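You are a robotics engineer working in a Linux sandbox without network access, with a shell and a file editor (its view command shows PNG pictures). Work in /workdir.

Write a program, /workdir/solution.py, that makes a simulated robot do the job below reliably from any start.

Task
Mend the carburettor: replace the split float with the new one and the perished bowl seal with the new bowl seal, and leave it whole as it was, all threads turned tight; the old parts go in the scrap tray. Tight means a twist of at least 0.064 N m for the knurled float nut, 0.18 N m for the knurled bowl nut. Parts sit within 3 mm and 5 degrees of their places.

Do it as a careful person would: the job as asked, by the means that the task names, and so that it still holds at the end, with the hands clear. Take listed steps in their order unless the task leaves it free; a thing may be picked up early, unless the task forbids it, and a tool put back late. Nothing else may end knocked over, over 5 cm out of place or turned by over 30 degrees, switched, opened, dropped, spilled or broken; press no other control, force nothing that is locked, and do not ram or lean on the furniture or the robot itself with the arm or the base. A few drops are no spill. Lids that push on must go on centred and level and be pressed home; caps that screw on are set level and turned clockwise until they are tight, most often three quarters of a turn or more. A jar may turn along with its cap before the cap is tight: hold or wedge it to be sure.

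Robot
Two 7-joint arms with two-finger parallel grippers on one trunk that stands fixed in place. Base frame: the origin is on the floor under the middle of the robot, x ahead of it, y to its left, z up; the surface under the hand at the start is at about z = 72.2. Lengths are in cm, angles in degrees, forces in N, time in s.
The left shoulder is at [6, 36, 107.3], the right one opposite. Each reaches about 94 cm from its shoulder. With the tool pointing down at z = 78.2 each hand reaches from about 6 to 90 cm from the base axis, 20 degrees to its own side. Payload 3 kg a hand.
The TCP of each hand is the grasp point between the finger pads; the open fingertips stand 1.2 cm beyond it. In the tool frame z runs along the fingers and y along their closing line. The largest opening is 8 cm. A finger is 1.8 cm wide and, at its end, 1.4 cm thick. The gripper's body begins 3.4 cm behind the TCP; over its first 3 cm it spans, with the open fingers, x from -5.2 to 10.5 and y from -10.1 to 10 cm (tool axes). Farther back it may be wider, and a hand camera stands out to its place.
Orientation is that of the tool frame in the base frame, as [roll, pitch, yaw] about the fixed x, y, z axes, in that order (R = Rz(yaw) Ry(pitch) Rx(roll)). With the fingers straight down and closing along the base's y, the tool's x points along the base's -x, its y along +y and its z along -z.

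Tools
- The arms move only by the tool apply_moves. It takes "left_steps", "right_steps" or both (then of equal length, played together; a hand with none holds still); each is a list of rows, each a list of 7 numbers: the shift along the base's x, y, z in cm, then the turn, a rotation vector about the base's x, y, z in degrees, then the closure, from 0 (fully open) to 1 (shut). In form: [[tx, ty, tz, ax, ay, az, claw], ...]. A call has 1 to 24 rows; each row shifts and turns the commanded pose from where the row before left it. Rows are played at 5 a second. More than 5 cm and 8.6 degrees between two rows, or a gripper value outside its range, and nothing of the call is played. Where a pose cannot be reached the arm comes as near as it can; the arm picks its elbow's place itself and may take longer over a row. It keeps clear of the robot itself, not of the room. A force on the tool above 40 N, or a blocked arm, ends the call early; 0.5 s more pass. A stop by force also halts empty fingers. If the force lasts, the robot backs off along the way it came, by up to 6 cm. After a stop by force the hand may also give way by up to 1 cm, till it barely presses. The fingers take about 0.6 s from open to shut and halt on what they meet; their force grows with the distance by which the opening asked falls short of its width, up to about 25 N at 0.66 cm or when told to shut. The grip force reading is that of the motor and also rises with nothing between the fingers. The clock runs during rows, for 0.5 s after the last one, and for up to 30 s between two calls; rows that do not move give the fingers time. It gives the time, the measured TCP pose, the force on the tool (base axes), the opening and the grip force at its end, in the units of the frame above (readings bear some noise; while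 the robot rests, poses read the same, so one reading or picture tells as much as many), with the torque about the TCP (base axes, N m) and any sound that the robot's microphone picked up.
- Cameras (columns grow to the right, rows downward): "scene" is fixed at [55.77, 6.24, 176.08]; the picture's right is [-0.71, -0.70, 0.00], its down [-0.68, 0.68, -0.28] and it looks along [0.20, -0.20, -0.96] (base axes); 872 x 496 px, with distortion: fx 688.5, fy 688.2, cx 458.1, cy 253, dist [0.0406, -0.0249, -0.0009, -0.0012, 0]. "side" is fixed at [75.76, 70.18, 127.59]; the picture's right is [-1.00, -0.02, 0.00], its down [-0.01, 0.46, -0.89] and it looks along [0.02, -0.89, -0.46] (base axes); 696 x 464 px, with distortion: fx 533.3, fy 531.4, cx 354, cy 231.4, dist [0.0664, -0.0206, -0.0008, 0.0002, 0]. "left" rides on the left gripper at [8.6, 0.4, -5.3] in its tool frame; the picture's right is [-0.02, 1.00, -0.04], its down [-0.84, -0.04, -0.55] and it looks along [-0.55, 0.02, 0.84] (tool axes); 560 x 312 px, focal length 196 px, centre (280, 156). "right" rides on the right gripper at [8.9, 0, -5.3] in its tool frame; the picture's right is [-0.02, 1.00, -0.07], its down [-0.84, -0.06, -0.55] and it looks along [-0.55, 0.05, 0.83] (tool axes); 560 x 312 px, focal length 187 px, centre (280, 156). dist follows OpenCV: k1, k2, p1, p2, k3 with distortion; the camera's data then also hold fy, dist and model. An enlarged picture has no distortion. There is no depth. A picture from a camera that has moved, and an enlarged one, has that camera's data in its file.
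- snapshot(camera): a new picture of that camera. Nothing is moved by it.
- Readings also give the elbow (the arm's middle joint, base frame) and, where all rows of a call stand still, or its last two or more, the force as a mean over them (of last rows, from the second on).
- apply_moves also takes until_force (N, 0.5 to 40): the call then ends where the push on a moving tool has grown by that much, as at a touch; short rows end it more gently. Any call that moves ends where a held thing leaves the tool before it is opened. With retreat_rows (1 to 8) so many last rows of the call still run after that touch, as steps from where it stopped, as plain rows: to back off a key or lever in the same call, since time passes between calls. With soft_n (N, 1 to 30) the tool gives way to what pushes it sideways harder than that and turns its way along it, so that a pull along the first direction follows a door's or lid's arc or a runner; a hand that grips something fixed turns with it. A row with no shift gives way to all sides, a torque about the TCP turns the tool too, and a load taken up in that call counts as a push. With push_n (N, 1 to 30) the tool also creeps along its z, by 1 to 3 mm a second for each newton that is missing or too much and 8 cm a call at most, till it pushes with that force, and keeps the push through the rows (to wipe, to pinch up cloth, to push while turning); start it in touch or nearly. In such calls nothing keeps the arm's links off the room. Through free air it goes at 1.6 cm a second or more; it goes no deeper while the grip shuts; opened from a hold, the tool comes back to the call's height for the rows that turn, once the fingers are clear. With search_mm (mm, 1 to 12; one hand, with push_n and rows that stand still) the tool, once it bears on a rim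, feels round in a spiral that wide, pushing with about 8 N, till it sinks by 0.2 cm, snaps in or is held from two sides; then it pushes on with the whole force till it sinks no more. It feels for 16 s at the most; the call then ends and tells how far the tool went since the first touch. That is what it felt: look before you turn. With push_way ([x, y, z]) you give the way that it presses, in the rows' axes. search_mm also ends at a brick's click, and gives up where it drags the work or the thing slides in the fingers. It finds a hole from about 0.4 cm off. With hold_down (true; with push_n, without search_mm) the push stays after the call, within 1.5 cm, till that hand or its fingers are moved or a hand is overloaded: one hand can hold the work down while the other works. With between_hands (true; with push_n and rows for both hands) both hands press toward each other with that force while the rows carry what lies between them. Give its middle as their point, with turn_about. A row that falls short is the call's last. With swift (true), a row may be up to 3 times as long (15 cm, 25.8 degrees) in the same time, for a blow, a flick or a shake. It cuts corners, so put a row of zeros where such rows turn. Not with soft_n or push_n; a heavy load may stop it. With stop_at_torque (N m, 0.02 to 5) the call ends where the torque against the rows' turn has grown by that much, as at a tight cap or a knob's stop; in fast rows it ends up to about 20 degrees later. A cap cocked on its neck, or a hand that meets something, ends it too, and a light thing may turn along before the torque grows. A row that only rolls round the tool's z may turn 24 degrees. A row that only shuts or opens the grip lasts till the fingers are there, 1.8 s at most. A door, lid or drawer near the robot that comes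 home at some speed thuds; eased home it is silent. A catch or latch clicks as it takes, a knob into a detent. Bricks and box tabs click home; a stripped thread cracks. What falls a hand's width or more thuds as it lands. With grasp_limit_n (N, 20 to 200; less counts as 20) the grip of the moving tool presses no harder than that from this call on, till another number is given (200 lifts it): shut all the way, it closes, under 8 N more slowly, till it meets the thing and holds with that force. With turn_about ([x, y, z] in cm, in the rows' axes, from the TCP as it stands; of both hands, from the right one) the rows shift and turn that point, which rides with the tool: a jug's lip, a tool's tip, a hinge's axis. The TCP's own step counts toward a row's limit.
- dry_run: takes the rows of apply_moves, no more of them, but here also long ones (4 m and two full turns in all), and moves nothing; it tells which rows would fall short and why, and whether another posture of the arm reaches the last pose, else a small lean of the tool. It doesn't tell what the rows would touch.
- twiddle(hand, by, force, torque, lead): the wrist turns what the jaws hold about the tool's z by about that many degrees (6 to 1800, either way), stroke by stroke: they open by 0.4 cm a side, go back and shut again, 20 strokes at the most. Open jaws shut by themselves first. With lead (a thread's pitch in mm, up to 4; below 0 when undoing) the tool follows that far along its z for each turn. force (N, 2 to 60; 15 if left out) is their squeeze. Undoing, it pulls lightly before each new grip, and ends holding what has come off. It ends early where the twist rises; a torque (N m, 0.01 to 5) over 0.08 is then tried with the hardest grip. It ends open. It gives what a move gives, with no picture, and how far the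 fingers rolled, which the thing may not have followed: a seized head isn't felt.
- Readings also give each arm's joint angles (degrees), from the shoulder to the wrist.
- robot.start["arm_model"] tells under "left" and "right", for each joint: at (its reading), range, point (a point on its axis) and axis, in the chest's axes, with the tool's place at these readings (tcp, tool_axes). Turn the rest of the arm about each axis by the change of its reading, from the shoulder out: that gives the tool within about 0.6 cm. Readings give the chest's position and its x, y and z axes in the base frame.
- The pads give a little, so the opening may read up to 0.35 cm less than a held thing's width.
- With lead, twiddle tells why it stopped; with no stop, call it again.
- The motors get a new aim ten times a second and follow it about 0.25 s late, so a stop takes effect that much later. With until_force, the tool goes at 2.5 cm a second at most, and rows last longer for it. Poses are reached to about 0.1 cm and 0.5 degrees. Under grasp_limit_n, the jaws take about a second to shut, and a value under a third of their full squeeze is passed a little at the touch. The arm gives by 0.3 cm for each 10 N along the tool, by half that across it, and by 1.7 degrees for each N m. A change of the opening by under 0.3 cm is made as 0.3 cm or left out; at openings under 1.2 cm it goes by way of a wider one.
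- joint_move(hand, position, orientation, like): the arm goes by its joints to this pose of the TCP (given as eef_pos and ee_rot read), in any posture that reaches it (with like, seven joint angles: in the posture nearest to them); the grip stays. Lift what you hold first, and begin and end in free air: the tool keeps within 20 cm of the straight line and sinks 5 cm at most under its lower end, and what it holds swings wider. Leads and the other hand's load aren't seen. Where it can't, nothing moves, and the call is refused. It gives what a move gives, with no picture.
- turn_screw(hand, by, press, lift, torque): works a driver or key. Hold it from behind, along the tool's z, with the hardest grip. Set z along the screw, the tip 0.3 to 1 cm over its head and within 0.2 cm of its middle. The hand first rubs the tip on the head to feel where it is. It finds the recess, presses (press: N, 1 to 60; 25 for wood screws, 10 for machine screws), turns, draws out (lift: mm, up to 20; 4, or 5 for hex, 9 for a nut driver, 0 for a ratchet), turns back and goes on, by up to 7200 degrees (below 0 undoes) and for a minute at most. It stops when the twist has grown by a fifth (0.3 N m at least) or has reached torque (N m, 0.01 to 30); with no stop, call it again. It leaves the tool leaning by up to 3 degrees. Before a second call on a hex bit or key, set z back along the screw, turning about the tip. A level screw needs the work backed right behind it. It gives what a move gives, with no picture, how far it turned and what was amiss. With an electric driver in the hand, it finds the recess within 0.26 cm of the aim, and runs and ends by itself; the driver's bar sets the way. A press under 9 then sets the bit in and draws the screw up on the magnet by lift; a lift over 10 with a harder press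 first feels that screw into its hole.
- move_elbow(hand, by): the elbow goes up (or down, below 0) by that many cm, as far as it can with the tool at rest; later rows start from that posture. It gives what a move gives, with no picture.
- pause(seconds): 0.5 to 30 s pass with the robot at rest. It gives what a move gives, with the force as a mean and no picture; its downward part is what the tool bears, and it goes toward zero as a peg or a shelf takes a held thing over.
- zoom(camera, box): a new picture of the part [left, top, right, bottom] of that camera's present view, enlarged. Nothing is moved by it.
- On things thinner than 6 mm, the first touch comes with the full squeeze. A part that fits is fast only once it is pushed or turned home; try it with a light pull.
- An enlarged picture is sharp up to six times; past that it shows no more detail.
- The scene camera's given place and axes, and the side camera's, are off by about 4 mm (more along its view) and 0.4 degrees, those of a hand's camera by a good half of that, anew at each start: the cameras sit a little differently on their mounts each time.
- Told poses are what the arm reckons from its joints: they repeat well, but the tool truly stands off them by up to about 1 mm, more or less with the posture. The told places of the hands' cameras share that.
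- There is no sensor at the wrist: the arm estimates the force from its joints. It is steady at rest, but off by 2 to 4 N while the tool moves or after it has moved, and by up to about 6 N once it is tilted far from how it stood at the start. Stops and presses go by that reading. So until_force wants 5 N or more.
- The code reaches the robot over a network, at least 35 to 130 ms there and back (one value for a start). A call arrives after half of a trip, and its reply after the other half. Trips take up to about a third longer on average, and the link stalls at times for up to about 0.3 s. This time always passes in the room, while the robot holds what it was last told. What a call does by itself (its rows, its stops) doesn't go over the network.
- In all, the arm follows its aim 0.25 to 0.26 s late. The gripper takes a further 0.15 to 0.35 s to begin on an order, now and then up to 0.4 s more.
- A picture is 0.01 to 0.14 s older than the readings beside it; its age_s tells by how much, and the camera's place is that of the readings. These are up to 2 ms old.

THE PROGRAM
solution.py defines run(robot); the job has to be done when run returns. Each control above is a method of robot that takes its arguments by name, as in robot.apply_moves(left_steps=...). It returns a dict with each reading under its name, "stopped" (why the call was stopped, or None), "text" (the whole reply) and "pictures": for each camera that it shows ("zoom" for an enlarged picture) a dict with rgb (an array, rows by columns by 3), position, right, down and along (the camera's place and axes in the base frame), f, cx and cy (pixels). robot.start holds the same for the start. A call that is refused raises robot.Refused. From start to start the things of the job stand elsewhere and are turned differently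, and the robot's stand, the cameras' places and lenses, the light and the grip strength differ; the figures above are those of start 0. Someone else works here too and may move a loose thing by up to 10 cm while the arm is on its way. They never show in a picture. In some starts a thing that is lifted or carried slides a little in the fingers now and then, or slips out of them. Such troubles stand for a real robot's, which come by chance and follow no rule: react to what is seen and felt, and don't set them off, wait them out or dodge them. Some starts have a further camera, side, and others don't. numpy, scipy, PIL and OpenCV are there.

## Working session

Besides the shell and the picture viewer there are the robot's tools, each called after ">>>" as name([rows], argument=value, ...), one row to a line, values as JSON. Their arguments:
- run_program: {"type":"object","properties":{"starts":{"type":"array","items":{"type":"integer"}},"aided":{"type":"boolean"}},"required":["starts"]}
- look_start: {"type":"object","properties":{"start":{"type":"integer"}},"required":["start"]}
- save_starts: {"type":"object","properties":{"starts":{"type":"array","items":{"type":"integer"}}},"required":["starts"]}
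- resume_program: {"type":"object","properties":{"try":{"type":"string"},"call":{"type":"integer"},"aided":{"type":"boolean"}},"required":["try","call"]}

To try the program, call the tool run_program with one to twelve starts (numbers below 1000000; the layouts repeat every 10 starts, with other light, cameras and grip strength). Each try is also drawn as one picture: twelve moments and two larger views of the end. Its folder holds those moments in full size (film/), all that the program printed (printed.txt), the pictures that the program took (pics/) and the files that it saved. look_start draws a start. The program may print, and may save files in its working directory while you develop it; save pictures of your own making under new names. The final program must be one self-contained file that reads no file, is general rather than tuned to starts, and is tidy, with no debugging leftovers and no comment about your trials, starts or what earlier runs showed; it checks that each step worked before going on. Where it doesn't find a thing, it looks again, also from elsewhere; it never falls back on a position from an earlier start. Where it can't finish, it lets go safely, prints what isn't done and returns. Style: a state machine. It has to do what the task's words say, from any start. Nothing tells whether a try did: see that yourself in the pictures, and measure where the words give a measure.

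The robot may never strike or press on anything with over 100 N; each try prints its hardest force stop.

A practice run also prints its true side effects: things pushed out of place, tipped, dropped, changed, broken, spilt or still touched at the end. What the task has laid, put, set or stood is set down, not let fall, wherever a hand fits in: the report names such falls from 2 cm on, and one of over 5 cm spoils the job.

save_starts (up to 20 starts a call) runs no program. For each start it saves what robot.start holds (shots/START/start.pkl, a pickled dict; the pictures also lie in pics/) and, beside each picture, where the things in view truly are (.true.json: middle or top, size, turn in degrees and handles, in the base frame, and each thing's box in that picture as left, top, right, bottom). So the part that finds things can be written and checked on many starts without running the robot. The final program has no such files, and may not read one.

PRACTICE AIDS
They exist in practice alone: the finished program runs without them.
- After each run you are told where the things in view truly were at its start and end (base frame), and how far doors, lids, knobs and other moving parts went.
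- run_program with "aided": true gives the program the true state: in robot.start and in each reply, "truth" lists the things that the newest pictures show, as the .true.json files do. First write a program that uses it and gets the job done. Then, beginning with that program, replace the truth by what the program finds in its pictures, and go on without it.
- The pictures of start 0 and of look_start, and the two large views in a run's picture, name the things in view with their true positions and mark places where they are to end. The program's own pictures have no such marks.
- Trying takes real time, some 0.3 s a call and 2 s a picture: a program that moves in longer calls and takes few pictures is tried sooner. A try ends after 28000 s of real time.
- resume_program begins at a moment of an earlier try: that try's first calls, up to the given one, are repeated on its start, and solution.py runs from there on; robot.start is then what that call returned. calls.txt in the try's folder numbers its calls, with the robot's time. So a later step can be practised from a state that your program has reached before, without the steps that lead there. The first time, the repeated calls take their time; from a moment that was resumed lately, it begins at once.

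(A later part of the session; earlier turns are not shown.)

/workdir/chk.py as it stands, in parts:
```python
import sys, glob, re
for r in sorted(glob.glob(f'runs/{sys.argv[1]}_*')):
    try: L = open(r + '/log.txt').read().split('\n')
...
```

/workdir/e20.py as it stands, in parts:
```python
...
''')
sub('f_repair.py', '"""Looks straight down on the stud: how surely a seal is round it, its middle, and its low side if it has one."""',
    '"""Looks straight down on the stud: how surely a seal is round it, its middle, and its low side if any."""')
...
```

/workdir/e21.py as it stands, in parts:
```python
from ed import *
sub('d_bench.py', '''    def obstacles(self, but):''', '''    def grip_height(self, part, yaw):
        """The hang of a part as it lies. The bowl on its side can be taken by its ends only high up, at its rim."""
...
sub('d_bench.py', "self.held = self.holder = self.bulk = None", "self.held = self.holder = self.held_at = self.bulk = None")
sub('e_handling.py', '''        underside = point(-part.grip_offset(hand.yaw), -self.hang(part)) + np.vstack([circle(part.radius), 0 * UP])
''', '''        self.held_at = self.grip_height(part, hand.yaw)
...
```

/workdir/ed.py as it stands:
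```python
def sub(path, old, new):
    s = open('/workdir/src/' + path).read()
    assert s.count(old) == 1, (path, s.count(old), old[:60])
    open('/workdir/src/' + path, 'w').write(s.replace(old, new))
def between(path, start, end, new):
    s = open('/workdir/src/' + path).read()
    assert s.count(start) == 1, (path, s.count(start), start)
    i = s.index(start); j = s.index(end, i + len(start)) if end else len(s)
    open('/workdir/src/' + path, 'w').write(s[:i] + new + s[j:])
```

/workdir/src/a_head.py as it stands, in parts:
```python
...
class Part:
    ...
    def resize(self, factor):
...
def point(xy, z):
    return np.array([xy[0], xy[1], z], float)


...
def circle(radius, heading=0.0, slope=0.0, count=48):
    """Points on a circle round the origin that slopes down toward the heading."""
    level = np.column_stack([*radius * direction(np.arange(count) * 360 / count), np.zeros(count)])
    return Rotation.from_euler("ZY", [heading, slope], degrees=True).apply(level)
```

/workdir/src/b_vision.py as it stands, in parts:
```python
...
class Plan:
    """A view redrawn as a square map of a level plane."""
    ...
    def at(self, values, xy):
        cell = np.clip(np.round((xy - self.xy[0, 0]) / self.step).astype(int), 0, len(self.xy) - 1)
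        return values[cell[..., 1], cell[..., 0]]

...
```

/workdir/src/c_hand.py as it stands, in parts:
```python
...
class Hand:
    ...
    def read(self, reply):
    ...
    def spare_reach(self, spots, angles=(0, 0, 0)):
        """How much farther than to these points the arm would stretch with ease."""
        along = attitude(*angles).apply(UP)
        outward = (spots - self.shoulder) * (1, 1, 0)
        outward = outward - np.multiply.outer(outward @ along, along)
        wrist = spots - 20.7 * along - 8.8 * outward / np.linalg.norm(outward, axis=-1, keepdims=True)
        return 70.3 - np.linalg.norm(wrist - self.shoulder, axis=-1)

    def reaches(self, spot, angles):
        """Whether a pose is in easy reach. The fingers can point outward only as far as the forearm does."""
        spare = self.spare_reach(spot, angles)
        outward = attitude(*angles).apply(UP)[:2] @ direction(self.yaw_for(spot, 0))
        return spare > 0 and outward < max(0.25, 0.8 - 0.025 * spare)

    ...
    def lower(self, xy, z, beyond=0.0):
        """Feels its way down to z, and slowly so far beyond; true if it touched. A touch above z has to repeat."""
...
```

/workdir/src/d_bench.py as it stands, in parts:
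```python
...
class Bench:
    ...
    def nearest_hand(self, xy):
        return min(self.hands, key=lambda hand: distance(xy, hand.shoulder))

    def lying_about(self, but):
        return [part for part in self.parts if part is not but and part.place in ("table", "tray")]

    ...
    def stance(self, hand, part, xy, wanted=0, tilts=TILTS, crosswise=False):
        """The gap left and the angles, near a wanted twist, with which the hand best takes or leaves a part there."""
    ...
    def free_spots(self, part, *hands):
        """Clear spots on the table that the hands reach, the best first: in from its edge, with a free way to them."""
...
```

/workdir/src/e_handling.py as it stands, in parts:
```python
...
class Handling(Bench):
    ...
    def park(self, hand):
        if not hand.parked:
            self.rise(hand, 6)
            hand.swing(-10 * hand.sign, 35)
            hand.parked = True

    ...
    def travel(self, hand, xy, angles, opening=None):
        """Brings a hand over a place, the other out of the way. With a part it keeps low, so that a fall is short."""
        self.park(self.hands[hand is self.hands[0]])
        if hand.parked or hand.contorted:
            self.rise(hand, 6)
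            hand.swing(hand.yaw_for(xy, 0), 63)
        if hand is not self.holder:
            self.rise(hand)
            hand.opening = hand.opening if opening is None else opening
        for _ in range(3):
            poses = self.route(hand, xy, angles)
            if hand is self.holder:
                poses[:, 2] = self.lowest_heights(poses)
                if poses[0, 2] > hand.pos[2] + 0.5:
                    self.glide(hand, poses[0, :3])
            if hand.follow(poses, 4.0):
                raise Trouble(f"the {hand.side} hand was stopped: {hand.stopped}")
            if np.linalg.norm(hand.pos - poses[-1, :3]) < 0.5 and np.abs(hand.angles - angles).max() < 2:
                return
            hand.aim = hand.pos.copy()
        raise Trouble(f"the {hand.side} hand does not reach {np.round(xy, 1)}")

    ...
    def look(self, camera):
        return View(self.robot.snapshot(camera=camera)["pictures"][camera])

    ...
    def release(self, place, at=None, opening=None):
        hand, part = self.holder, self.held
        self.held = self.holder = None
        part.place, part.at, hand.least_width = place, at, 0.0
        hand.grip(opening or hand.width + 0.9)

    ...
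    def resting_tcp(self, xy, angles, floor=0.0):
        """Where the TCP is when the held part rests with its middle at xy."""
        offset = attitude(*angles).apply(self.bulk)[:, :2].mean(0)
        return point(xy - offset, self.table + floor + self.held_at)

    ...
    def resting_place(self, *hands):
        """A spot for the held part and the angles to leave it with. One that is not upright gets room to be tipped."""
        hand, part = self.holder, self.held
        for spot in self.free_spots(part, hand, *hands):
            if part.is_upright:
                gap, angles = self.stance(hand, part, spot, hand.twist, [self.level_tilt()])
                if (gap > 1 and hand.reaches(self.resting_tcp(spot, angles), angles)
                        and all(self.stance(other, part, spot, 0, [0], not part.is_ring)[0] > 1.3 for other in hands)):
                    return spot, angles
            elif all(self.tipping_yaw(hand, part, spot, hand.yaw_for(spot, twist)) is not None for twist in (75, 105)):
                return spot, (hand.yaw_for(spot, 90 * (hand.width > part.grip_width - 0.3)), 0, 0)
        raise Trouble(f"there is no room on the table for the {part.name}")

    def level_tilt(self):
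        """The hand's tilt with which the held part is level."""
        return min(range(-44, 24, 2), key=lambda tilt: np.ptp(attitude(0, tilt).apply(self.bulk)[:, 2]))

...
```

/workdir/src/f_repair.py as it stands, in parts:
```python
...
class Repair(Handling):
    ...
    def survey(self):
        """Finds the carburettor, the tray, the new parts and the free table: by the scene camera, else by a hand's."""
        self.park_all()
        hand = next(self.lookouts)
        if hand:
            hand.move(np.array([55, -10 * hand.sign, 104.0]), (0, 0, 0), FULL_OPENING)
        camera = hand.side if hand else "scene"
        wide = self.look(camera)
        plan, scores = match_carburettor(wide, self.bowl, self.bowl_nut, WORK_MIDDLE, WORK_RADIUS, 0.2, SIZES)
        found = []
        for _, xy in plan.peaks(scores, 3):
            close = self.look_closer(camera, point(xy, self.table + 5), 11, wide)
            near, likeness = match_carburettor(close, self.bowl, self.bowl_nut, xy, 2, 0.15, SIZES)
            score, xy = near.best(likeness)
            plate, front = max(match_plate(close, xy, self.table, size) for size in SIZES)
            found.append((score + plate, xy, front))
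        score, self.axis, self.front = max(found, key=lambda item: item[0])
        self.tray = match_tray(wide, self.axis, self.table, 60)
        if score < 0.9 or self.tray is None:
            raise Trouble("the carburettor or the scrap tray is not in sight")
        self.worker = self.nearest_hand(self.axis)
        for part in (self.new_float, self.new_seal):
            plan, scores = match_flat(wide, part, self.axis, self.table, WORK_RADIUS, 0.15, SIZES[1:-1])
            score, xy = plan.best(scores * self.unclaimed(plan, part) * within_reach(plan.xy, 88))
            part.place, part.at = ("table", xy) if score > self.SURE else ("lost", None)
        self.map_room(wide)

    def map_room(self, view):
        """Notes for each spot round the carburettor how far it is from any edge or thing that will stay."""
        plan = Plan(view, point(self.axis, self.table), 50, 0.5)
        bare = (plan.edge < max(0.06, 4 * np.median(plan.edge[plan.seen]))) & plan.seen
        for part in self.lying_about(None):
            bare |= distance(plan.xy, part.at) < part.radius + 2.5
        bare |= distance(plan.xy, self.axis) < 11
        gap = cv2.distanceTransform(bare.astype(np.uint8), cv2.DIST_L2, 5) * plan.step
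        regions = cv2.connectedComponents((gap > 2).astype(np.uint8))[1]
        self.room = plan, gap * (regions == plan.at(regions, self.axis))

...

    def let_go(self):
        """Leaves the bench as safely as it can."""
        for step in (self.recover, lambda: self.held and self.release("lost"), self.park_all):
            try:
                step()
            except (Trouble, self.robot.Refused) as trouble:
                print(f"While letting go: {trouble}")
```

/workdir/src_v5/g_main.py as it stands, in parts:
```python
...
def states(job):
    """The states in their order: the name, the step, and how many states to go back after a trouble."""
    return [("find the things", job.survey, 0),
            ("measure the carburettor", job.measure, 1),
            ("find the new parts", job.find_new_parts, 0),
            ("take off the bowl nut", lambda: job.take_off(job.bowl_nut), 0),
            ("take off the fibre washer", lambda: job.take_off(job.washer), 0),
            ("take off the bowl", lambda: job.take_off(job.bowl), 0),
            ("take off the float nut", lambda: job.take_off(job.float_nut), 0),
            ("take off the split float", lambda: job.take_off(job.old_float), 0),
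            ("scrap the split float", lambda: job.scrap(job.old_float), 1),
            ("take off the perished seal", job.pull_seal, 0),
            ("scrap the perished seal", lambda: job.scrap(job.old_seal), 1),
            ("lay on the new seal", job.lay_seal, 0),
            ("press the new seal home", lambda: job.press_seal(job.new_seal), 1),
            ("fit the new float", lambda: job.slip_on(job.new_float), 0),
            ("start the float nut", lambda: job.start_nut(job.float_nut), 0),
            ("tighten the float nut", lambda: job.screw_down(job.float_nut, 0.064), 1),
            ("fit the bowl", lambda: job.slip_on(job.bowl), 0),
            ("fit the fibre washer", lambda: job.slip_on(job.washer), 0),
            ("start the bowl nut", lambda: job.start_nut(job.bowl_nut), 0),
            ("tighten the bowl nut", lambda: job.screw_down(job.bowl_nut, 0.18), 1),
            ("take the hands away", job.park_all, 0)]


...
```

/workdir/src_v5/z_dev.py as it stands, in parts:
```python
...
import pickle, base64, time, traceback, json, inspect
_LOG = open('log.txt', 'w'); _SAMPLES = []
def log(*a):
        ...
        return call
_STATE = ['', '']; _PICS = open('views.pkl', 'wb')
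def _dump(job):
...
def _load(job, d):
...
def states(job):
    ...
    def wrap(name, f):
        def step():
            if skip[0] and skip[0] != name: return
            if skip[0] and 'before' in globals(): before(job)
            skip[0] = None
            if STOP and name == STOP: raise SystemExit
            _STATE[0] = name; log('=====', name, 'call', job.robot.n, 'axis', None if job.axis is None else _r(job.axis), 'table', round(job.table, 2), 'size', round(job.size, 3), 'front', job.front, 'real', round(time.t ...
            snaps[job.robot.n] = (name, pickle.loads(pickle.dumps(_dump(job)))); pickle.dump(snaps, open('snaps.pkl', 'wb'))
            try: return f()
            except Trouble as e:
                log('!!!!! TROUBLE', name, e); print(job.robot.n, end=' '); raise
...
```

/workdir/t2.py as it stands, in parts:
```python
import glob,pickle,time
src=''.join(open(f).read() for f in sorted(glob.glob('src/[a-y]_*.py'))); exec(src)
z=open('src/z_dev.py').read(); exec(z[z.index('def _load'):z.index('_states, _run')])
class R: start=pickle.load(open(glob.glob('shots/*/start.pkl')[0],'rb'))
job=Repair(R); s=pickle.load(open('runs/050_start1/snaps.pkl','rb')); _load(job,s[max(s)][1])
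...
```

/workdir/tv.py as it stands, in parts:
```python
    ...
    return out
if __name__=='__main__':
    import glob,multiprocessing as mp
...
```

>>> run_program(starts=[100,101,102,103,104,105,106,107,108,109,110,111], aided=true)

```text
start 100: the program ran to its end; ended at 1043 s after 503 calls; force stops 0; side effects: none; picture: runs/055_start100/film.png
truly, at the start (base frame, cm): new bowl seal middle [72.4, -37.3, 72.4], turned -91.0 degrees; new float middle [78.5, -31.0, 73.0], turned -96.0 degrees; float bowl middle [71.2, -14.6, 80.7], turned -105.0 degrees; knurled bowl nut middle [71.2, -14.6, 83.9], turned 50.0 degrees; perished bowl seal middle [71.2, -14.6, 78.6], turned -105.0 degrees; carb scrap top [88.2, 11.3, 72.6], turned -113.0 degrees; scrap tray middle [88.2, 11.3, 73.3], turned -113.0 degrees
truly, at the end (base frame, cm): new bowl seal middle [71.3, -14.6, 78.6], turned -71.0 degrees; new float middle [71.3, -14.7, 80.1], turned -101.0 degrees; float bowl middle [71.2, -14.6, 80.7], turned -105.0 degrees; knurled bowl nut middle [71.2, -14.6, 83.8], turned 81.0 degrees; split float middle [85.6, 8.6, 73.3], turned -107.0 degrees; perished bowl seal middle [88.8, 14.6, 72.8], turned -82.0 degrees; carb scrap top [88.1, 11.5, 72.6], turned -113.0 degrees
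The carburettor is mended, and the old parts are in the scrap tray.
real 1202

start 101: the program ran to its end; ended at 956 s after 489 calls; force stops 0; side effects: none; picture: runs/055_start101/film.png
truly, at the start (base frame, cm): new bowl seal middle [79.2, -23.8, 71.6], turned -63.0 degrees; new float middle [70.2, -28.8, 72.2], turned -82.0 degrees; float bowl middle [74.6, -3.4, 80.2], turned -95.0 degrees; knurled bowl nut middle [74.6, -3.4, 83.5], turned -95.0 degrees; perished bowl seal middle [74.6, -3.4, 78.0], turned -95.0 degrees; carb scrap top [84.7, 21.8, 71.8], turned -111.0 degrees
truly, at the end (base frame, cm): new bowl seal middle [74.7, -3.5, 78.0], turned -29.0 degrees; new float middle [74.7, -3.4, 79.6], turned -63.0 degrees; float bowl middle [74.6, -3.5, 80.3], turned -96.0 degrees; knurled bowl nut middle [74.6, -3.4, 83.5], turned -135.0 degrees; split float middle [82.1, 18.5, 72.6], turned -85.0 degrees; perished bowl seal middle [85.2, 24.9, 72.0], turned -131.0 degrees; carb scrap top [84.8, 21.8, 71.8], turned -111.0 degrees
The carburettor is mended, and the old parts are in the scrap tray.
real 1107

start 102: the program ran to its end; ended at 942 s after 473 calls; force stops 0; side effects: none; picture: runs/055_start102/film.png
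truly, at the start (base frame, cm): new bowl seal middle [73.0, -16.8, 72.5], turned -98.0 degrees; new float middle [75.3, 0.1, 73.1], turned -109.0 degrees; float bowl middle [73.9, 9.5, 81.3], turned -87.0 degrees; fibre washer middle [73.9, 9.5, 83.5], turned -87.0 degrees; knurled bowl nut middle [73.9, 9.5, 84.7], turned -17.0 degrees; perished bowl seal middle [73.9, 9.5, 79.0], turned -87.0 degrees; carb scrap top [81.5, 40.6, 72.8], turned -74.0 degrees
truly, at the end (base frame, cm): new bowl seal middle [74.0, 9.5, 79.0], turned -71.0 degrees; new float middle [73.9, 9.5, 80.6], turned -95.0 degrees; float bowl middle [73.9, 9.5, 81.3], turned 3.0 degrees; fibre washer middle [74.0, 9.5, 83.5], turned -88.0 degrees; knurled bowl nut middle [73.9, 9.5, 84.5], turned 168.0 degrees; split float middle [80.8, 37.0, 73.6], turned 130.0 degrees; perished bowl seal middle [79.7, 43.6, 73.0], turned -60.0 degrees; carb scrap top [81.5, 40.6, 72.8], turned -74.0 degrees
The carburettor is mended, and the old parts are in the scrap tray.
real 1066

start 103: the program ran to its end; ended at 370 s after 205 calls; force stops 0; side effects: carb old seal was dropped, not set down; picture: runs/055_start103/film.png
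truly, at the start (base frame, cm): new bowl seal middle [68.9, -19.8, 73.1], turned -70.0 degrees; new float middle [67.4, -6.0, 73.7], turned -85.0 degrees; float bowl middle [72.3, 8.7, 82.4], turned -88.0 degrees; fibre washer middle [72.3, 8.7, 84.8], turned -88.0 degrees; knurled bowl nut middle [72.3, 8.7, 85.9], turned 173.0 degrees; perished bowl seal middle [72.3, 8.7, 80.0], turned -88.0 degrees; carb scrap top [79.0, 36.0, 73.2], turned -102.0 degrees; scrap tray middle [79.0, 36.0, 73.9], turned -102.0 degrees
truly, at the end (base frame, cm): 
193 Trouble in 'take off the perished seal': there is no room on the table for the perished bowl seal
Trouble in 'take off the perished seal': there is no room on the table for the perished bowl seal
Trouble in 'take off the perished seal': there is no room on the table for the perished bowl seal
Trouble in 'take off the perished seal': there is no room on the table for the perished bowl seal
Trouble in 'take off the perished seal': there is no room on the table for the perished bowl seal
Trouble in 'take off the perished seal': there is no room on the table for the perished bowl seal
Trouble in 'take off the perished seal': there is no room on the table for the perished bowl seal
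Trouble in 'take off the perished seal': there is no room on the table for the perished bowl seal
Trouble in 'take off the perished seal': there is no room on the table for the perished bowl seal
While letting go: there is no room on the table for the perished bowl seal
Not done: take off the perished seal, scrap the perished seal, lay on the new seal, press the new seal home, fit the new float, start the float nut, tighten the float nut, fit the bowl, fit the fibre washer, start the bowl nut, tighten the bowl nut, take the hands away
real 425

start 104: the program ran to its end; ended at 889 s after 469 calls; force stops 0; side effects: none; picture: runs/055_start104/film.png
truly, at the start (base frame, cm): new bowl seal middle [73.2, -4.2, 72.9], turned -104.0 degrees; new float middle [78.4, 13.4, 73.5], turned -132.0 degrees; float bowl middle [72.4, 20.6, 81.8], turned -79.0 degrees; knurled bowl nut middle [72.4, 20.6, 85.1], turned 38.0 degrees; perished bowl seal middle [72.4, 20.6, 79.5], turned -79.0 degrees; carb scrap top [75.2, 51.0, 73.1], turned -67.0 degrees; scrap tray middle [75.2, 51.0, 73.7], turned -67.0 degrees
truly, at the end (base frame, cm): new bowl seal middle [72.5, 20.6, 79.5], turned -85.0 degrees; new float middle [72.4, 20.6, 81.1], turned -178.0 degrees; float bowl middle [72.4, 20.6, 81.8], turned -138.0 degrees; knurled bowl nut middle [72.4, 20.6, 85.1], turned -119.0 degrees; split float middle [75.2, 47.1, 73.9], turned 137.0 degrees; perished bowl seal middle [73.2, 53.7, 73.3], turned 116.0 degrees; carb scrap top [75.2, 51.0, 73.1], turned -67.0 degrees
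The carburettor is mended, and the old parts are in the scrap tray.
real 988

start 105: the program ran to its end; ended at 928 s after 475 calls; force stops 1, the hardest at 40 N; side effects: none; picture: runs/055_start105/film.png
truly, at the start (base frame, cm): new bowl seal middle [77.1, -29.1, 72.7], turned -109.0 degrees; new float middle [64.2, -29.9, 73.3], turned -91.0 degrees; float bowl middle [74.0, -7.5, 81.5], turned -98.0 degrees; knurled bowl nut middle [74.0, -7.5, 84.8], turned -98.0 degrees; perished bowl seal middle [74.0, -7.5, 79.3], turned -98.0 degrees; carb scrap top [88.2, 16.1, 72.9], turned -88.0 degrees; scrap tray middle [88.2, 16.1, 73.7], turned -88.0 degrees
truly, at the end (base frame, cm): new bowl seal middle [74.0, -7.4, 79.3], turned -93.0 degrees; new float middle [74.0, -7.5, 80.9], turned -74.0 degrees; float bowl middle [73.9, -7.4, 81.5], turned -99.0 degrees; knurled bowl nut middle [74.0, -7.5, 84.8], turned 61.0 degrees; split float middle [86.1, 12.4, 73.8], turned -86.0 degrees; perished bowl seal middle [86.8, 20.0, 73.1], turned -57.0 degrees; carb scrap top [88.1, 16.1, 72.9], turned -88.0 degrees
The carburettor is mended, and the old parts are in the scrap tray.
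real 990

start 106: the program ran to its end; ended at 949 s after 482 calls; force stops 0; side effects: none; picture: runs/055_start106/film.png
truly, at the start (base frame, cm): new bowl seal middle [70.4, -26.7, 73.0], turned -88.0 degrees; new float middle [78.1, -20.3, 73.6], turned -144.0 degrees; float bowl middle [74.8, -0.8, 82.1], turned -95.0 degrees; fibre washer middle [74.8, -0.8, 84.4], turned -95.0 degrees; knurled bowl nut middle [74.8, -0.8, 85.6], turned 88.0 degrees; perished bowl seal middle [74.8, -0.8, 79.7], turned -95.0 degrees; carb scrap top [85.9, 28.4, 73.1], turned -92.0 degrees
truly, at the end (base frame, cm): new bowl seal middle [74.9, -0.9, 79.7], turned -47.0 degrees; new float middle [74.8, -0.8, 81.4], turned -101.0 degrees; float bowl middle [74.8, -0.8, 82.1], turned -106.0 degrees; fibre washer middle [74.8, -0.8, 84.4], turned -104.0 degrees; knurled bowl nut middle [74.8, -0.8, 85.4], turned 11.0 degrees; split float middle [83.4, 25.0, 74.0], turned 109.0 degrees; perished bowl seal middle [84.6, 32.0, 73.3], turned 152.0 degrees; carb scrap top [85.9, 28.4, 73.1], turned -92.0 degrees
The carburettor is mended, and the old parts are in the scrap tray.
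real 1013

start 107: the program ran to its end; ended at 962 s after 494 calls; force stops 0; side effects: none; picture: runs/055_start107/film.png
truly, at the start (base frame, cm): new bowl seal middle [73.5, -24.8, 73.2], turned -85.0 degrees; new float middle [65.0, -23.9, 73.8], turned -87.0 degrees; float bowl middle [72.6, -8.5, 82.5], turned -99.0 degrees; fibre washer middle [72.6, -8.5, 85.0], turned -99.0 degrees; knurled bowl nut middle [72.6, -8.5, 86.1], turned 164.0 degrees; perished bowl seal middle [72.6, -8.5, 80.1], turned -99.0 degrees; carb scrap top [87.3, 18.7, 73.3], turned -83.0 degrees
truly, at the end (base frame, cm): new bowl seal middle [72.7, -8.4, 80.1], turned -113.0 degrees; new float middle [72.7, -8.4, 81.8], turned -167.0 degrees; float bowl middle [72.6, -8.5, 82.5], turned -100.0 degrees; fibre washer middle [72.7, -8.5, 85.0], turned -94.0 degrees; knurled bowl nut middle [72.6, -8.5, 86.0], turned -40.0 degrees; split float middle [86.2, 14.9, 74.2], turned -71.0 degrees; perished bowl seal middle [86.5, 22.1, 73.5], turned -27.0 degrees; carb scrap top [87.2, 18.6, 73.3], turned -83.0 degrees
307 Trouble in 'start the float nut': the part slipped out of the fingers
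The carburettor is mended, and the old parts are in the scrap tray.
real 1037

start 108: the program ran to its end; ended at 1096 s after 542 calls; force stops 0; side effects: none; picture: runs/055_start108/film.png
truly, at the start (base frame, cm): new bowl seal middle [68.2, -29.1, 71.7], turned -69.0 degrees; new float middle [84.3, -12.5, 72.3], turned -110.0 degrees; float bowl middle [73.8, 0.5, 80.6], turned -94.0 degrees; knurled bowl nut middle [73.8, 0.5, 83.9], turned -94.0 degrees; perished bowl seal middle [73.8, 0.5, 78.3], turned -94.0 degrees; carb scrap top [84.0, 27.1, 71.9], turned -103.0 degrees
truly, at the end (base frame, cm): new bowl seal middle [73.8, 0.5, 78.3], turned -43.0 degrees; new float middle [73.8, 0.5, 79.9], turned -43.0 degrees; float bowl middle [73.9, 0.5, 80.6], turned -96.0 degrees; knurled bowl nut middle [73.8, 0.5, 83.9], turned 39.0 degrees; split float middle [81.1, 23.5, 72.7], turned 94.0 degrees; perished bowl seal middle [83.3, 30.2, 72.1], turned -69.0 degrees; carb scrap top [83.9, 27.0, 71.9], turned -103.0 degrees
396 Trouble in 'fit the bowl': the part slipped out of the fingers
The carburettor is mended, and the old parts are in the scrap tray.
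real 1222

start 109: the program ran to its end; ended at 968 s after 472 calls; force stops 0; side effects: none; picture: runs/055_start109/film.png
truly, at the start (base frame, cm): new bowl seal middle [80.2, -4.8, 71.2], turned -112.0 degrees; new float middle [70.8, -2.6, 71.8], turned -96.0 degrees; float bowl middle [73.7, 13.8, 80.0], turned -84.0 degrees; fibre washer middle [73.7, 13.8, 82.3], turned -84.0 degrees; knurled bowl nut middle [73.7, 13.8, 83.4], turned -76.0 degrees; perished bowl seal middle [73.7, 13.8, 77.7], turned -84.0 degrees; carb scrap top [81.5, 43.9, 71.4], turned -90.0 degrees
truly, at the end (base frame, cm): new bowl seal middle [73.8, 13.8, 77.7], turned -81.0 degrees; new float middle [73.8, 13.8, 79.4], turned -93.0 degrees; float bowl middle [73.8, 13.8, 80.0], turned -4.0 degrees; fibre washer middle [73.7, 13.8, 82.3], turned -86.0 degrees; knurled bowl nut middle [73.7, 13.8, 83.3], turned 180.0 degrees; split float middle [79.8, 39.9, 72.2], turned 115.0 degrees; perished bowl seal middle [80.3, 47.7, 71.6], turned -45.0 degrees; carb scrap top [81.5, 43.8, 71.4], turned -90.0 degrees
The carburettor is mended, and the old parts are in the scrap tray.
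real 1070

start 110: the program ran to its end; ended at 980 s after 489 calls; force stops 0; side effects: none; picture: runs/055_start110/film.png
truly, at the start (base frame, cm): new bowl seal middle [72.4, -37.3, 72.4], turned -91.0 degrees; new float middle [78.5, -30.9, 73.0], turned -96.0 degrees; float bowl middle [71.2, -14.6, 80.7], turned -105.0 degrees; fibre washer middle [71.2, -14.6, 82.8], turned -105.0 degrees; knurled bowl nut middle [71.2, -14.6, 83.9], turned 50.0 degrees; perished bowl seal middle [71.2, -14.6, 78.6], turned -105.0 degrees; carb scrap top [88.2, 11.4, 72.6], turned -113.0 degrees
truly, at the end (base frame, cm): new bowl seal middle [71.2, -14.6, 78.6], turned -72.0 degrees; new float middle [71.1, -14.7, 80.1], turned -102.0 degrees; float bowl middle [71.2, -14.6, 80.7], turned -126.0 degrees; fibre washer middle [71.2, -14.6, 82.9], turned -103.0 degrees; knurled bowl nut middle [71.2, -14.6, 83.8], turned 81.0 degrees; split float middle [85.7, 8.5, 73.3], turned -111.0 degrees; perished bowl seal middle [89.2, 14.2, 72.8], turned -82.0 degrees; carb scrap top [88.1, 11.4, 72.6], turned -113.0 degrees
The carburettor is mended, and the old parts are in the scrap tray.
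real 1132

start 111: the program ran to its end; ended at 992 s after 493 calls; force stops 0; side effects: none; picture: runs/055_start111/film.png
truly, at the start (base frame, cm): new bowl seal middle [79.2, -23.8, 71.6], turned -63.0 degrees; new float middle [70.2, -28.8, 72.2], turned -82.0 degrees; float bowl middle [74.6, -3.4, 80.2], turned -95.0 degrees; fibre washer middle [74.6, -3.4, 82.5], turned -95.0 degrees; knurled bowl nut middle [74.6, -3.4, 83.5], turned -95.0 degrees; perished bowl seal middle [74.6, -3.4, 78.0], turned -95.0 degrees; carb scrap top [84.7, 21.8, 71.8], turned -111.0 degrees; scrap tray middle [84.7, 21.8, 72.5], turned -111.0 degrees
truly, at the end (base frame, cm): new bowl seal middle [74.6, -3.4, 78.0], turned -29.0 degrees; new float middle [74.7, -3.4, 79.6], turned -63.0 degrees; float bowl middle [74.7, -3.5, 80.3], turned -96.0 degrees; fibre washer middle [74.5, -3.4, 82.5], turned -89.0 degrees; knurled bowl nut middle [74.6, -3.4, 83.5], turned -135.0 degrees; split float middle [82.6, 18.5, 72.6], turned -86.0 degrees; perished bowl seal middle [85.9, 24.9, 72.0], turned -136.0 degrees; carb scrap top [84.7, 21.8, 71.8], turned -111.0 degrees
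The carburettor is mended, and the old parts are in the scrap tray.
real 1106
```

```bash
cd /workdir && cat > rm.py <<'EOF'
import sys, pickle, numpy as np, cv2, os, glob
src = ''.join(open(f).read() for f in sorted(glob.glob('src/[a-y]_*.py'))) + '\nRESUME=None\nSTOP=None\n' + open('src/z_dev.py').read().replace("open('log.txt', 'w')", "open('/dev/null','w')").replace("open('views.pkl', 'wb')", "None")
import types
S = types.ModuleType('S'); sys.modules['S'] = S; exec(src, S.__dict__)
class R:
    start = pickle.load(open(sorted(glob.glob('shots/*/start.pkl'))[0], 'rb'))
def load(run, state):
    snaps = pickle.load(open(f'runs/{run}/snaps.pkl', 'rb'))
    n = [k for k, v in snaps.items() if v[0] == state][0]
    job = S.Repair(R); S._load(job, snaps[n][1]); return job
if __name__ == '__main__':
    job = load(sys.argv[1], 'take off the perished seal')
    plan, gap = job.room
    print([(p.name, p.place, None if p.at is None else p.at.round(1).tolist()) for p in job.parts], job.worker.side)
    hand, part = job.worker, job.old_seal
    other = job.nearest_hand(job.tray.middle)
    for spot in job.free_spots(part, hand, other):
        g, a = job.stance(hand, part, spot, 70, [-40])
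        print(spot.round(1), round(g, 2), np.round(a), round(job.stance(other, part, spot, 0, [0])[0], 2), round(float(hand.spare_reach(S.point(spot, job.table + 1.2), a)), 1))
    im = np.clip(gap * 25, 0, 255).astype(np.uint8); im = cv2.cvtColor(cv2.resize(im, None, fx=3, fy=3, interpolation=0), cv2.COLOR_GRAY2BGR)
    px = lambda xy: tuple(int(v) for v in (xy - plan.xy[0, 0]) / plan.step * 3)
    for p in job.lying_about(None): cv2.circle(im, px(p.at), int(p.radius * 6), (0, 160, 255), 2)
    cv2.circle(im, px(job.axis), 20, (0, 0, 255), 2)
    for s in job.free_spots(part, hand, other): cv2.circle(im, px(s), 3, (0, 200, 0), -1)
    cv2.imwrite('v/room.png', im)
EOF
python3 rm.py 055_start103; ls runs/055_start103/pics | head -5
```

```text
[('bowl nut', 'table', [62.8, 25.5]), ('fibre washer', 'table', [59.2, -14.2]), ('float bowl', 'table', [65.3, 36.1]), ('float nut', 'table', [58.7, -2.9]), ('split float', 'tray', [76.8, 33.2]), ('perished bowl seal', 'carburettor', None), ('new float', 'table', [67.1, -5.8]), ('new bowl seal', 'table', [68.6, -19.7])] left
[58.3 19.1] 0.54 [-128.  -40.    0.] 4.32 23.0
[ 64.8 -12.4] 0.21 [-179.  -40.    0.] 3.03 7.9
[81.3 50.1] -0.25 [-139.  -40.    0.] 4.04 8.3
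[57.8 28.6] -0.22 [-88. -40.   0.] 3.18 19.6
000_left.json
000_left.png
000_right.json
000_right.png
000_scene.json
```

View /workdir/v/room.png

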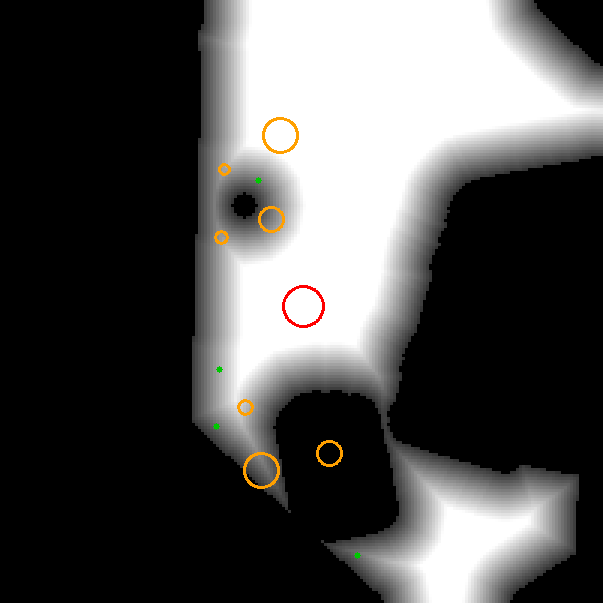

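View /workdir/runs/055_start103/film.png

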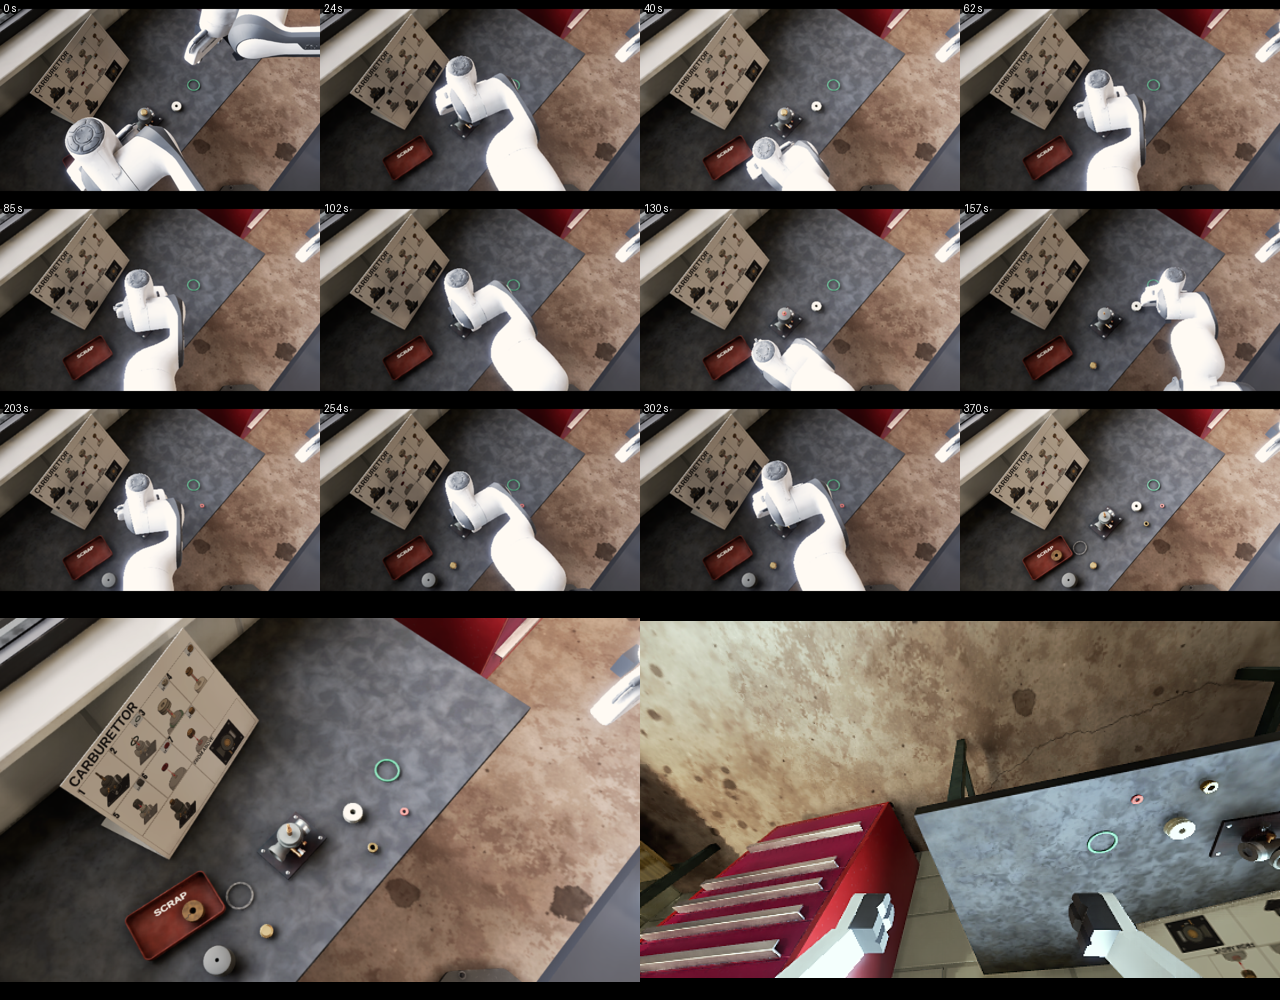

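```bash
cd /workdir && cat > e22.py <<'EOF'
from ed import *
sub('f_repair.py', "        self.map_room(wide)\n", "        self.map_room([wide, self.look(self.worker.side), self.look(self.other_hand(self.worker).side)])\n")
sub('f_repair.py', '''    def map_room(self, view):
        """Notes for each spot round the carburettor how far it is from any edge or thing that will stay."""
        plan = Plan(view, point(self.axis, self.table), 50, 0.5)
        bare = (plan.edge < max(0.06, 4 * np.median(plan.edge[plan.seen]))) & plan.seen
''', '''    def map_room(self, views):
        """Notes how far each spot is from any edge or thing that will stay, by the first view that shows it."""
        bare = seen = np.False_
        for view in views:
            plan = Plan(view, point(self.axis, self.table), 50, 0.5)
            bare |= plan.seen & ~seen & (plan.edge < max(0.06, 4 * np.median(plan.edge[plan.seen])))
            seen |= plan.seen
''')
sub('d_bench.py', '''    def lying_about(self, but):''', '''    def other_hand(self, hand):
        return self.hands[hand is self.hands[0]]

    def lying_about(self, but):''')
sub('e_handling.py', "self.park(self.hands[hand is self.hands[0]])", "self.park(self.other_hand(hand))")
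between('e_handling.py', "        for spot in self.free_spots(part, hand, *hands):", "            elif all(self.tipping_yaw", '''        for least_gap, spot in product((1, 0), self.free_spots(part, hand, *hands)):
            if part.is_upright:
                gap, angles = self.stance(hand, part, spot, hand.twist, [self.level_tilt()])
                gaps_to_fetch = (self.stance(other, part, spot, 0, [0], not part.is_ring)[0] for other in hands)
                if (gap > least_gap and hand.reaches(self.resting_tcp(spot, angles), angles)
                        and min(gaps_to_fetch, default=np.inf) > 0.9 + 0.4 * least_gap):
                    return spot, angles
''')
between('f_repair.py', "    def let_go(self):", None, '''    def lay_down_here(self):
        """Lowers a part that is still held till it touches something, and leaves it there."""
        if self.held:
            try:
                self.holder.lower(self.holder.pos, self.table)
            finally:
                self.release("lost")

    def let_go(self):
        """Leaves the bench as safely as it can."""
        for step in (self.recover, self.lay_down_here, self.park_all):
            try:
                step()
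            except (Trouble, self.robot.Refused) as trouble:
                print(f"While letting go: {trouble}")


''')
EOF
python3 e22.py && python3 build.py --stop "find the new parts"; tail -c 300 src/f_repair.py; head -3 src/g_main.py
cat > rm2.py <<'EOF'
from rm import *
ims = []
for r in sorted(glob.glob(f'runs/{sys.argv[1]}_*')):
    job = load(r[5:], 'measure the carburettor'); plan, gap = job.room
    im = np.clip(gap * 25, 0, 255).astype(np.uint8); im = cv2.cvtColor(cv2.resize(im, None, fx=1.5, fy=1.5), cv2.COLOR_GRAY2BGR)
    px = lambda xy: tuple(int(v) for v in (xy - plan.xy[0, 0]) / plan.step * 1.5)
    for p in job.lying_about(None): cv2.circle(im, px(p.at), int(p.radius * 3), (0, 160, 255), 2)
    cv2.circle(im, px(job.axis), 10, (0, 0, 255), 2)
    for s in job.free_spots(job.bowl_nut, job.worker): cv2.circle(im, px(s), 2, (0, 200, 0), -1)
    cv2.putText(im, r[9:], (3, 15), 0, 0.5, (255, 100, 0), 1); ims.append(im)
while len(ims) % 4: ims.append(0 * ims[0])
cv2.imwrite('v/room.png', np.vstack([np.hstack(ims[i:i+4]) for i in range(0, len(ims), 4)]))
EOF
sed -i 's/if STOP and name == STOP: raise SystemExit/if STOP and name == STOP: snaps[job.robot.n] = (name, pickle.loads(pickle.dumps(_dump(job)))); pickle.dump(snaps, open("snaps.pkl", "wb")); raise SystemExit/' src/z_dev.py; python3 build.py --stop "measure the carburettor"
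```

```text
  def let_go(self):
        """Leaves the bench as safely as it can."""
        for step in (self.recover, self.lay_down_here, self.park_all):
            try:
                step()
            except (Trouble, self.robot.Refused) as trouble:
                print(f"While letting go: {trouble}")


# ---------------------------------------------------------------- the state machine

TRIES = 9
```

>>> run_program(starts=[100,101,102,103,104,105,106,107,108,109], aided=true)

```text
start 100: the program ran to its end; ended at 7 s after 8 calls; force stops 0; side effects: none; picture: runs/056_start100/film.png
truly, at the start (base frame, cm): new bowl seal middle [72.4, -37.3, 72.4], turned -91.0 degrees; new float middle [78.5, -31.0, 73.0], turned -96.0 degrees; float bowl middle [71.2, -14.6, 80.7], turned -105.0 degrees; knurled bowl nut middle [71.2, -14.6, 83.9], turned 50.0 degrees; perished bowl seal middle [71.2, -14.6, 78.6], turned -105.0 degrees; carb scrap top [88.2, 11.3, 72.6], turned -113.0 degrees; scrap tray middle [88.2, 11.3, 73.3], turned -113.0 degrees
truly, at the end (base frame, cm): new bowl seal middle [72.4, -37.3, 72.4], turned -91.0 degrees; new float middle [78.5, -31.0, 73.0], turned -96.0 degrees; float bowl middle [71.2, -14.6, 80.7], turned -105.0 degrees; knurled bowl nut middle [71.2, -14.6, 83.9], turned 50.0 degrees; perished bowl seal middle [71.2, -14.6, 78.6], turned -105.0 degrees; carb scrap top [88.2, 11.3, 72.6], turned -113.0 degrees
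real 11

start 101: the program ran to its end; ended at 8 s after 8 calls; force stops 0; side effects: none; picture: runs/056_start101/film.png
truly, at the start (base frame, cm): new bowl seal middle [79.2, -23.8, 71.6], turned -63.0 degrees; new float middle [70.2, -28.8, 72.2], turned -82.0 degrees; float bowl middle [74.6, -3.4, 80.2], turned -95.0 degrees; knurled bowl nut middle [74.6, -3.4, 83.5], turned -95.0 degrees; perished bowl seal middle [74.6, -3.4, 78.0], turned -95.0 degrees; carb scrap top [84.7, 21.8, 71.8], turned -111.0 degrees
truly, at the end (base frame, cm): new bowl seal middle [79.2, -23.8, 71.6], turned -63.0 degrees; new float middle [70.2, -28.8, 72.2], turned -82.0 degrees; float bowl middle [74.6, -3.4, 80.2], turned -95.0 degrees; knurled bowl nut middle [74.6, -3.4, 83.5], turned -95.0 degrees; perished bowl seal middle [74.6, -3.4, 78.0], turned -95.0 degrees; carb scrap top [84.7, 21.8, 71.8], turned -111.0 degrees
real 15

start 102: the program ran to its end; ended at 7 s after 8 calls; force stops 0; side effects: none; picture: runs/056_start102/film.png
truly, at the start (base frame, cm): new bowl seal middle [73.0, -16.8, 72.5], turned -98.0 degrees; new float middle [75.3, 0.1, 73.1], turned -109.0 degrees; float bowl middle [73.9, 9.5, 81.3], turned -87.0 degrees; fibre washer middle [73.9, 9.5, 83.5], turned -87.0 degrees; knurled bowl nut middle [73.9, 9.5, 84.7], turned -17.0 degrees; perished bowl seal middle [73.9, 9.5, 79.0], turned -87.0 degrees; carb scrap top [81.5, 40.6, 72.8], turned -74.0 degrees
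truly, at the end (base frame, cm): new bowl seal middle [73.0, -16.8, 72.5], turned -98.0 degrees; new float middle [75.3, 0.1, 73.1], turned -109.0 degrees; float bowl middle [73.9, 9.5, 81.3], turned -87.0 degrees; fibre washer middle [73.9, 9.5, 83.5], turned -87.0 degrees; knurled bowl nut middle [73.9, 9.5, 84.7], turned -17.0 degrees; perished bowl seal middle [73.9, 9.5, 79.0], turned -87.0 degrees; carb scrap top [81.5, 40.6, 72.8], turned -74.0 degrees
real 14

start 103: the program ran to its end; ended at 8 s after 8 calls; force stops 0; side effects: none; picture: runs/056_start103/film.png
truly, at the start (base frame, cm): new bowl seal middle [68.9, -19.8, 73.1], turned -70.0 degrees; new float middle [67.4, -6.0, 73.7], turned -85.0 degrees; float bowl middle [72.3, 8.7, 82.4], turned -88.0 degrees; fibre washer middle [72.3, 8.7, 84.8], turned -88.0 degrees; knurled bowl nut middle [72.3, 8.7, 85.9], turned 173.0 degrees; perished bowl seal middle [72.3, 8.7, 80.0], turned -88.0 degrees; carb scrap top [79.0, 36.0, 73.2], turned -102.0 degrees; scrap tray middle [79.0, 36.0, 73.9], turned -102.0 degrees
truly, at the end (base frame, cm): new bowl seal middle [68.9, -19.8, 73.1], turned -70.0 degrees; new float middle [67.4, -6.0, 73.7], turned -85.0 degrees; float bowl middle [72.3, 8.7, 82.4], turned -88.0 degrees; fibre washer middle [72.3, 8.7, 84.8], turned -88.0 degrees; knurled bowl nut middle [72.3, 8.7, 85.9], turned 173.0 degrees; perished bowl seal middle [72.3, 8.7, 80.0], turned -88.0 degrees; carb scrap top [79.0, 36.0, 73.2], turned -102.0 degrees
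real 11

start 104: the program ran to its end; ended at 7 s after 8 calls; force stops 0; side effects: none; picture: runs/056_start104/film.png
truly, at the start (base frame, cm): new bowl seal middle [73.2, -4.2, 72.9], turned -104.0 degrees; new float middle [78.4, 13.4, 73.5], turned -132.0 degrees; float bowl middle [72.4, 20.6, 81.8], turned -79.0 degrees; knurled bowl nut middle [72.4, 20.6, 85.1], turned 38.0 degrees; perished bowl seal middle [72.4, 20.6, 79.5], turned -79.0 degrees; carb scrap top [75.2, 51.0, 73.1], turned -67.0 degrees; scrap tray middle [75.2, 51.0, 73.7], turned -67.0 degrees
truly, at the end (base frame, cm): new bowl seal middle [73.2, -4.2, 72.9], turned -104.0 degrees; new float middle [78.4, 13.4, 73.5], turned -132.0 degrees; float bowl middle [72.4, 20.6, 81.8], turned -79.0 degrees; knurled bowl nut middle [72.4, 20.6, 85.1], turned 38.0 degrees; perished bowl seal middle [72.4, 20.6, 79.5], turned -79.0 degrees; carb scrap top [75.2, 51.0, 73.1], turned -67.0 degrees
real 14

start 105: the program ran to its end; ended at 9 s after 8 calls; force stops 0; side effects: none; picture: runs/056_start105/film.png
truly, at the start (base frame, cm): new bowl seal middle [77.1, -29.1, 72.7], turned -109.0 degrees; new float middle [64.2, -29.9, 73.3], turned -91.0 degrees; float bowl middle [74.0, -7.5, 81.5], turned -98.0 degrees; knurled bowl nut middle [74.0, -7.5, 84.8], turned -98.0 degrees; perished bowl seal middle [74.0, -7.5, 79.3], turned -98.0 degrees; carb scrap top [88.2, 16.1, 72.9], turned -88.0 degrees; scrap tray middle [88.2, 16.1, 73.7], turned -88.0 degrees
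truly, at the end (base frame, cm): new bowl seal middle [77.1, -29.1, 72.7], turned -109.0 degrees; new float middle [64.2, -29.9, 73.3], turned -91.0 degrees; float bowl middle [74.0, -7.5, 81.5], turned -98.0 degrees; knurled bowl nut middle [74.0, -7.5, 84.8], turned -98.0 degrees; perished bowl seal middle [74.0, -7.5, 79.3], turned -98.0 degrees; carb scrap top [88.2, 16.1, 72.9], turned -88.0 degrees
real 15

start 106: the program ran to its end; ended at 8 s after 8 calls; force stops 0; side effects: none; picture: runs/056_start106/film.png
truly, at the start (base frame, cm): new bowl seal middle [70.4, -26.7, 73.0], turned -88.0 degrees; new float middle [78.1, -20.3, 73.6], turned -144.0 degrees; float bowl middle [74.8, -0.8, 82.1], turned -95.0 degrees; fibre washer middle [74.8, -0.8, 84.4], turned -95.0 degrees; knurled bowl nut middle [74.8, -0.8, 85.6], turned 88.0 degrees; perished bowl seal middle [74.8, -0.8, 79.7], turned -95.0 degrees; carb scrap top [85.9, 28.4, 73.1], turned -92.0 degrees
truly, at the end (base frame, cm): new bowl seal middle [70.4, -26.7, 73.0], turned -88.0 degrees; new float middle [78.1, -20.3, 73.6], turned -144.0 degrees; float bowl middle [74.8, -0.8, 82.1], turned -95.0 degrees; fibre washer middle [74.8, -0.8, 84.4], turned -95.0 degrees; knurled bowl nut middle [74.8, -0.8, 85.6], turned 88.0 degrees; perished bowl seal middle [74.8, -0.8, 79.7], turned -95.0 degrees; carb scrap top [85.9, 28.4, 73.1], turned -92.0 degrees
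real 14

start 107: the program ran to its end; ended at 8 s after 8 calls; force stops 0; side effects: none; picture: runs/056_start107/film.png
truly, at the start (base frame, cm): new bowl seal middle [73.5, -24.8, 73.2], turned -85.0 degrees; new float middle [65.0, -23.9, 73.8], turned -87.0 degrees; float bowl middle [72.6, -8.5, 82.5], turned -99.0 degrees; fibre washer middle [72.6, -8.5, 85.0], turned -99.0 degrees; knurled bowl nut middle [72.6, -8.5, 86.1], turned 164.0 degrees; perished bowl seal middle [72.6, -8.5, 80.1], turned -99.0 degrees; carb scrap top [87.3, 18.7, 73.3], turned -83.0 degrees
truly, at the end (base frame, cm): new bowl seal middle [73.5, -24.8, 73.2], turned -85.0 degrees; new float middle [65.0, -23.9, 73.8], turned -87.0 degrees; float bowl middle [72.6, -8.5, 82.5], turned -99.0 degrees; fibre washer middle [72.6, -8.5, 85.0], turned -99.0 degrees; knurled bowl nut middle [72.6, -8.5, 86.1], turned 164.0 degrees; perished bowl seal middle [72.6, -8.5, 80.1], turned -99.0 degrees; carb scrap top [87.3, 18.7, 73.3], turned -83.0 degrees
real 15

start 108: the program ran to its end; ended at 8 s after 8 calls; force stops 0; side effects: none; picture: runs/056_start108/film.png
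truly, at the start (base frame, cm): new bowl seal middle [68.2, -29.1, 71.7], turned -69.0 degrees; new float middle [84.3, -12.5, 72.3], turned -110.0 degrees; float bowl middle [73.8, 0.5, 80.6], turned -94.0 degrees; knurled bowl nut middle [73.8, 0.5, 83.9], turned -94.0 degrees; perished bowl seal middle [73.8, 0.5, 78.3], turned -94.0 degrees; carb scrap top [84.0, 27.1, 71.9], turned -103.0 degrees
truly, at the end (base frame, cm): new bowl seal middle [68.2, -29.1, 71.7], turned -69.0 degrees; new float middle [84.3, -12.5, 72.3], turned -110.0 degrees; float bowl middle [73.8, 0.5, 80.6], turned -94.0 degrees; knurled bowl nut middle [73.8, 0.5, 83.9], turned -94.0 degrees; perished bowl seal middle [73.8, 0.5, 78.3], turned -94.0 degrees; carb scrap top [84.0, 27.1, 71.9], turned -103.0 degrees
real 15

start 109: the program ran to its end; ended at 8 s after 8 calls; force stops 0; side effects: none; picture: runs/056_start109/film.png
truly, at the start (base frame, cm): new bowl seal middle [80.2, -4.8, 71.2], turned -112.0 degrees; new float middle [70.8, -2.6, 71.8], turned -96.0 degrees; float bowl middle [73.7, 13.8, 80.0], turned -84.0 degrees; fibre washer middle [73.7, 13.8, 82.3], turned -84.0 degrees; knurled bowl nut middle [73.7, 13.8, 83.4], turned -76.0 degrees; perished bowl seal middle [73.7, 13.8, 77.7], turned -84.0 degrees; carb scrap top [81.5, 43.9, 71.4], turned -90.0 degrees
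truly, at the end (base frame, cm): new bowl seal middle [80.2, -4.8, 71.2], turned -112.0 degrees; new float middle [70.8, -2.6, 71.8], turned -96.0 degrees; float bowl middle [73.7, 13.8, 80.0], turned -84.0 degrees; fibre washer middle [73.7, 13.8, 82.3], turned -84.0 degrees; knurled bowl nut middle [73.7, 13.8, 83.4], turned -76.0 degrees; perished bowl seal middle [73.7, 13.8, 77.7], turned -84.0 degrees; carb scrap top [81.5, 43.9, 71.4], turned -90.0 degrees
real 14
```

```bash
cd /workdir && python3 rm2.py 056
```

```text
(no output)
```

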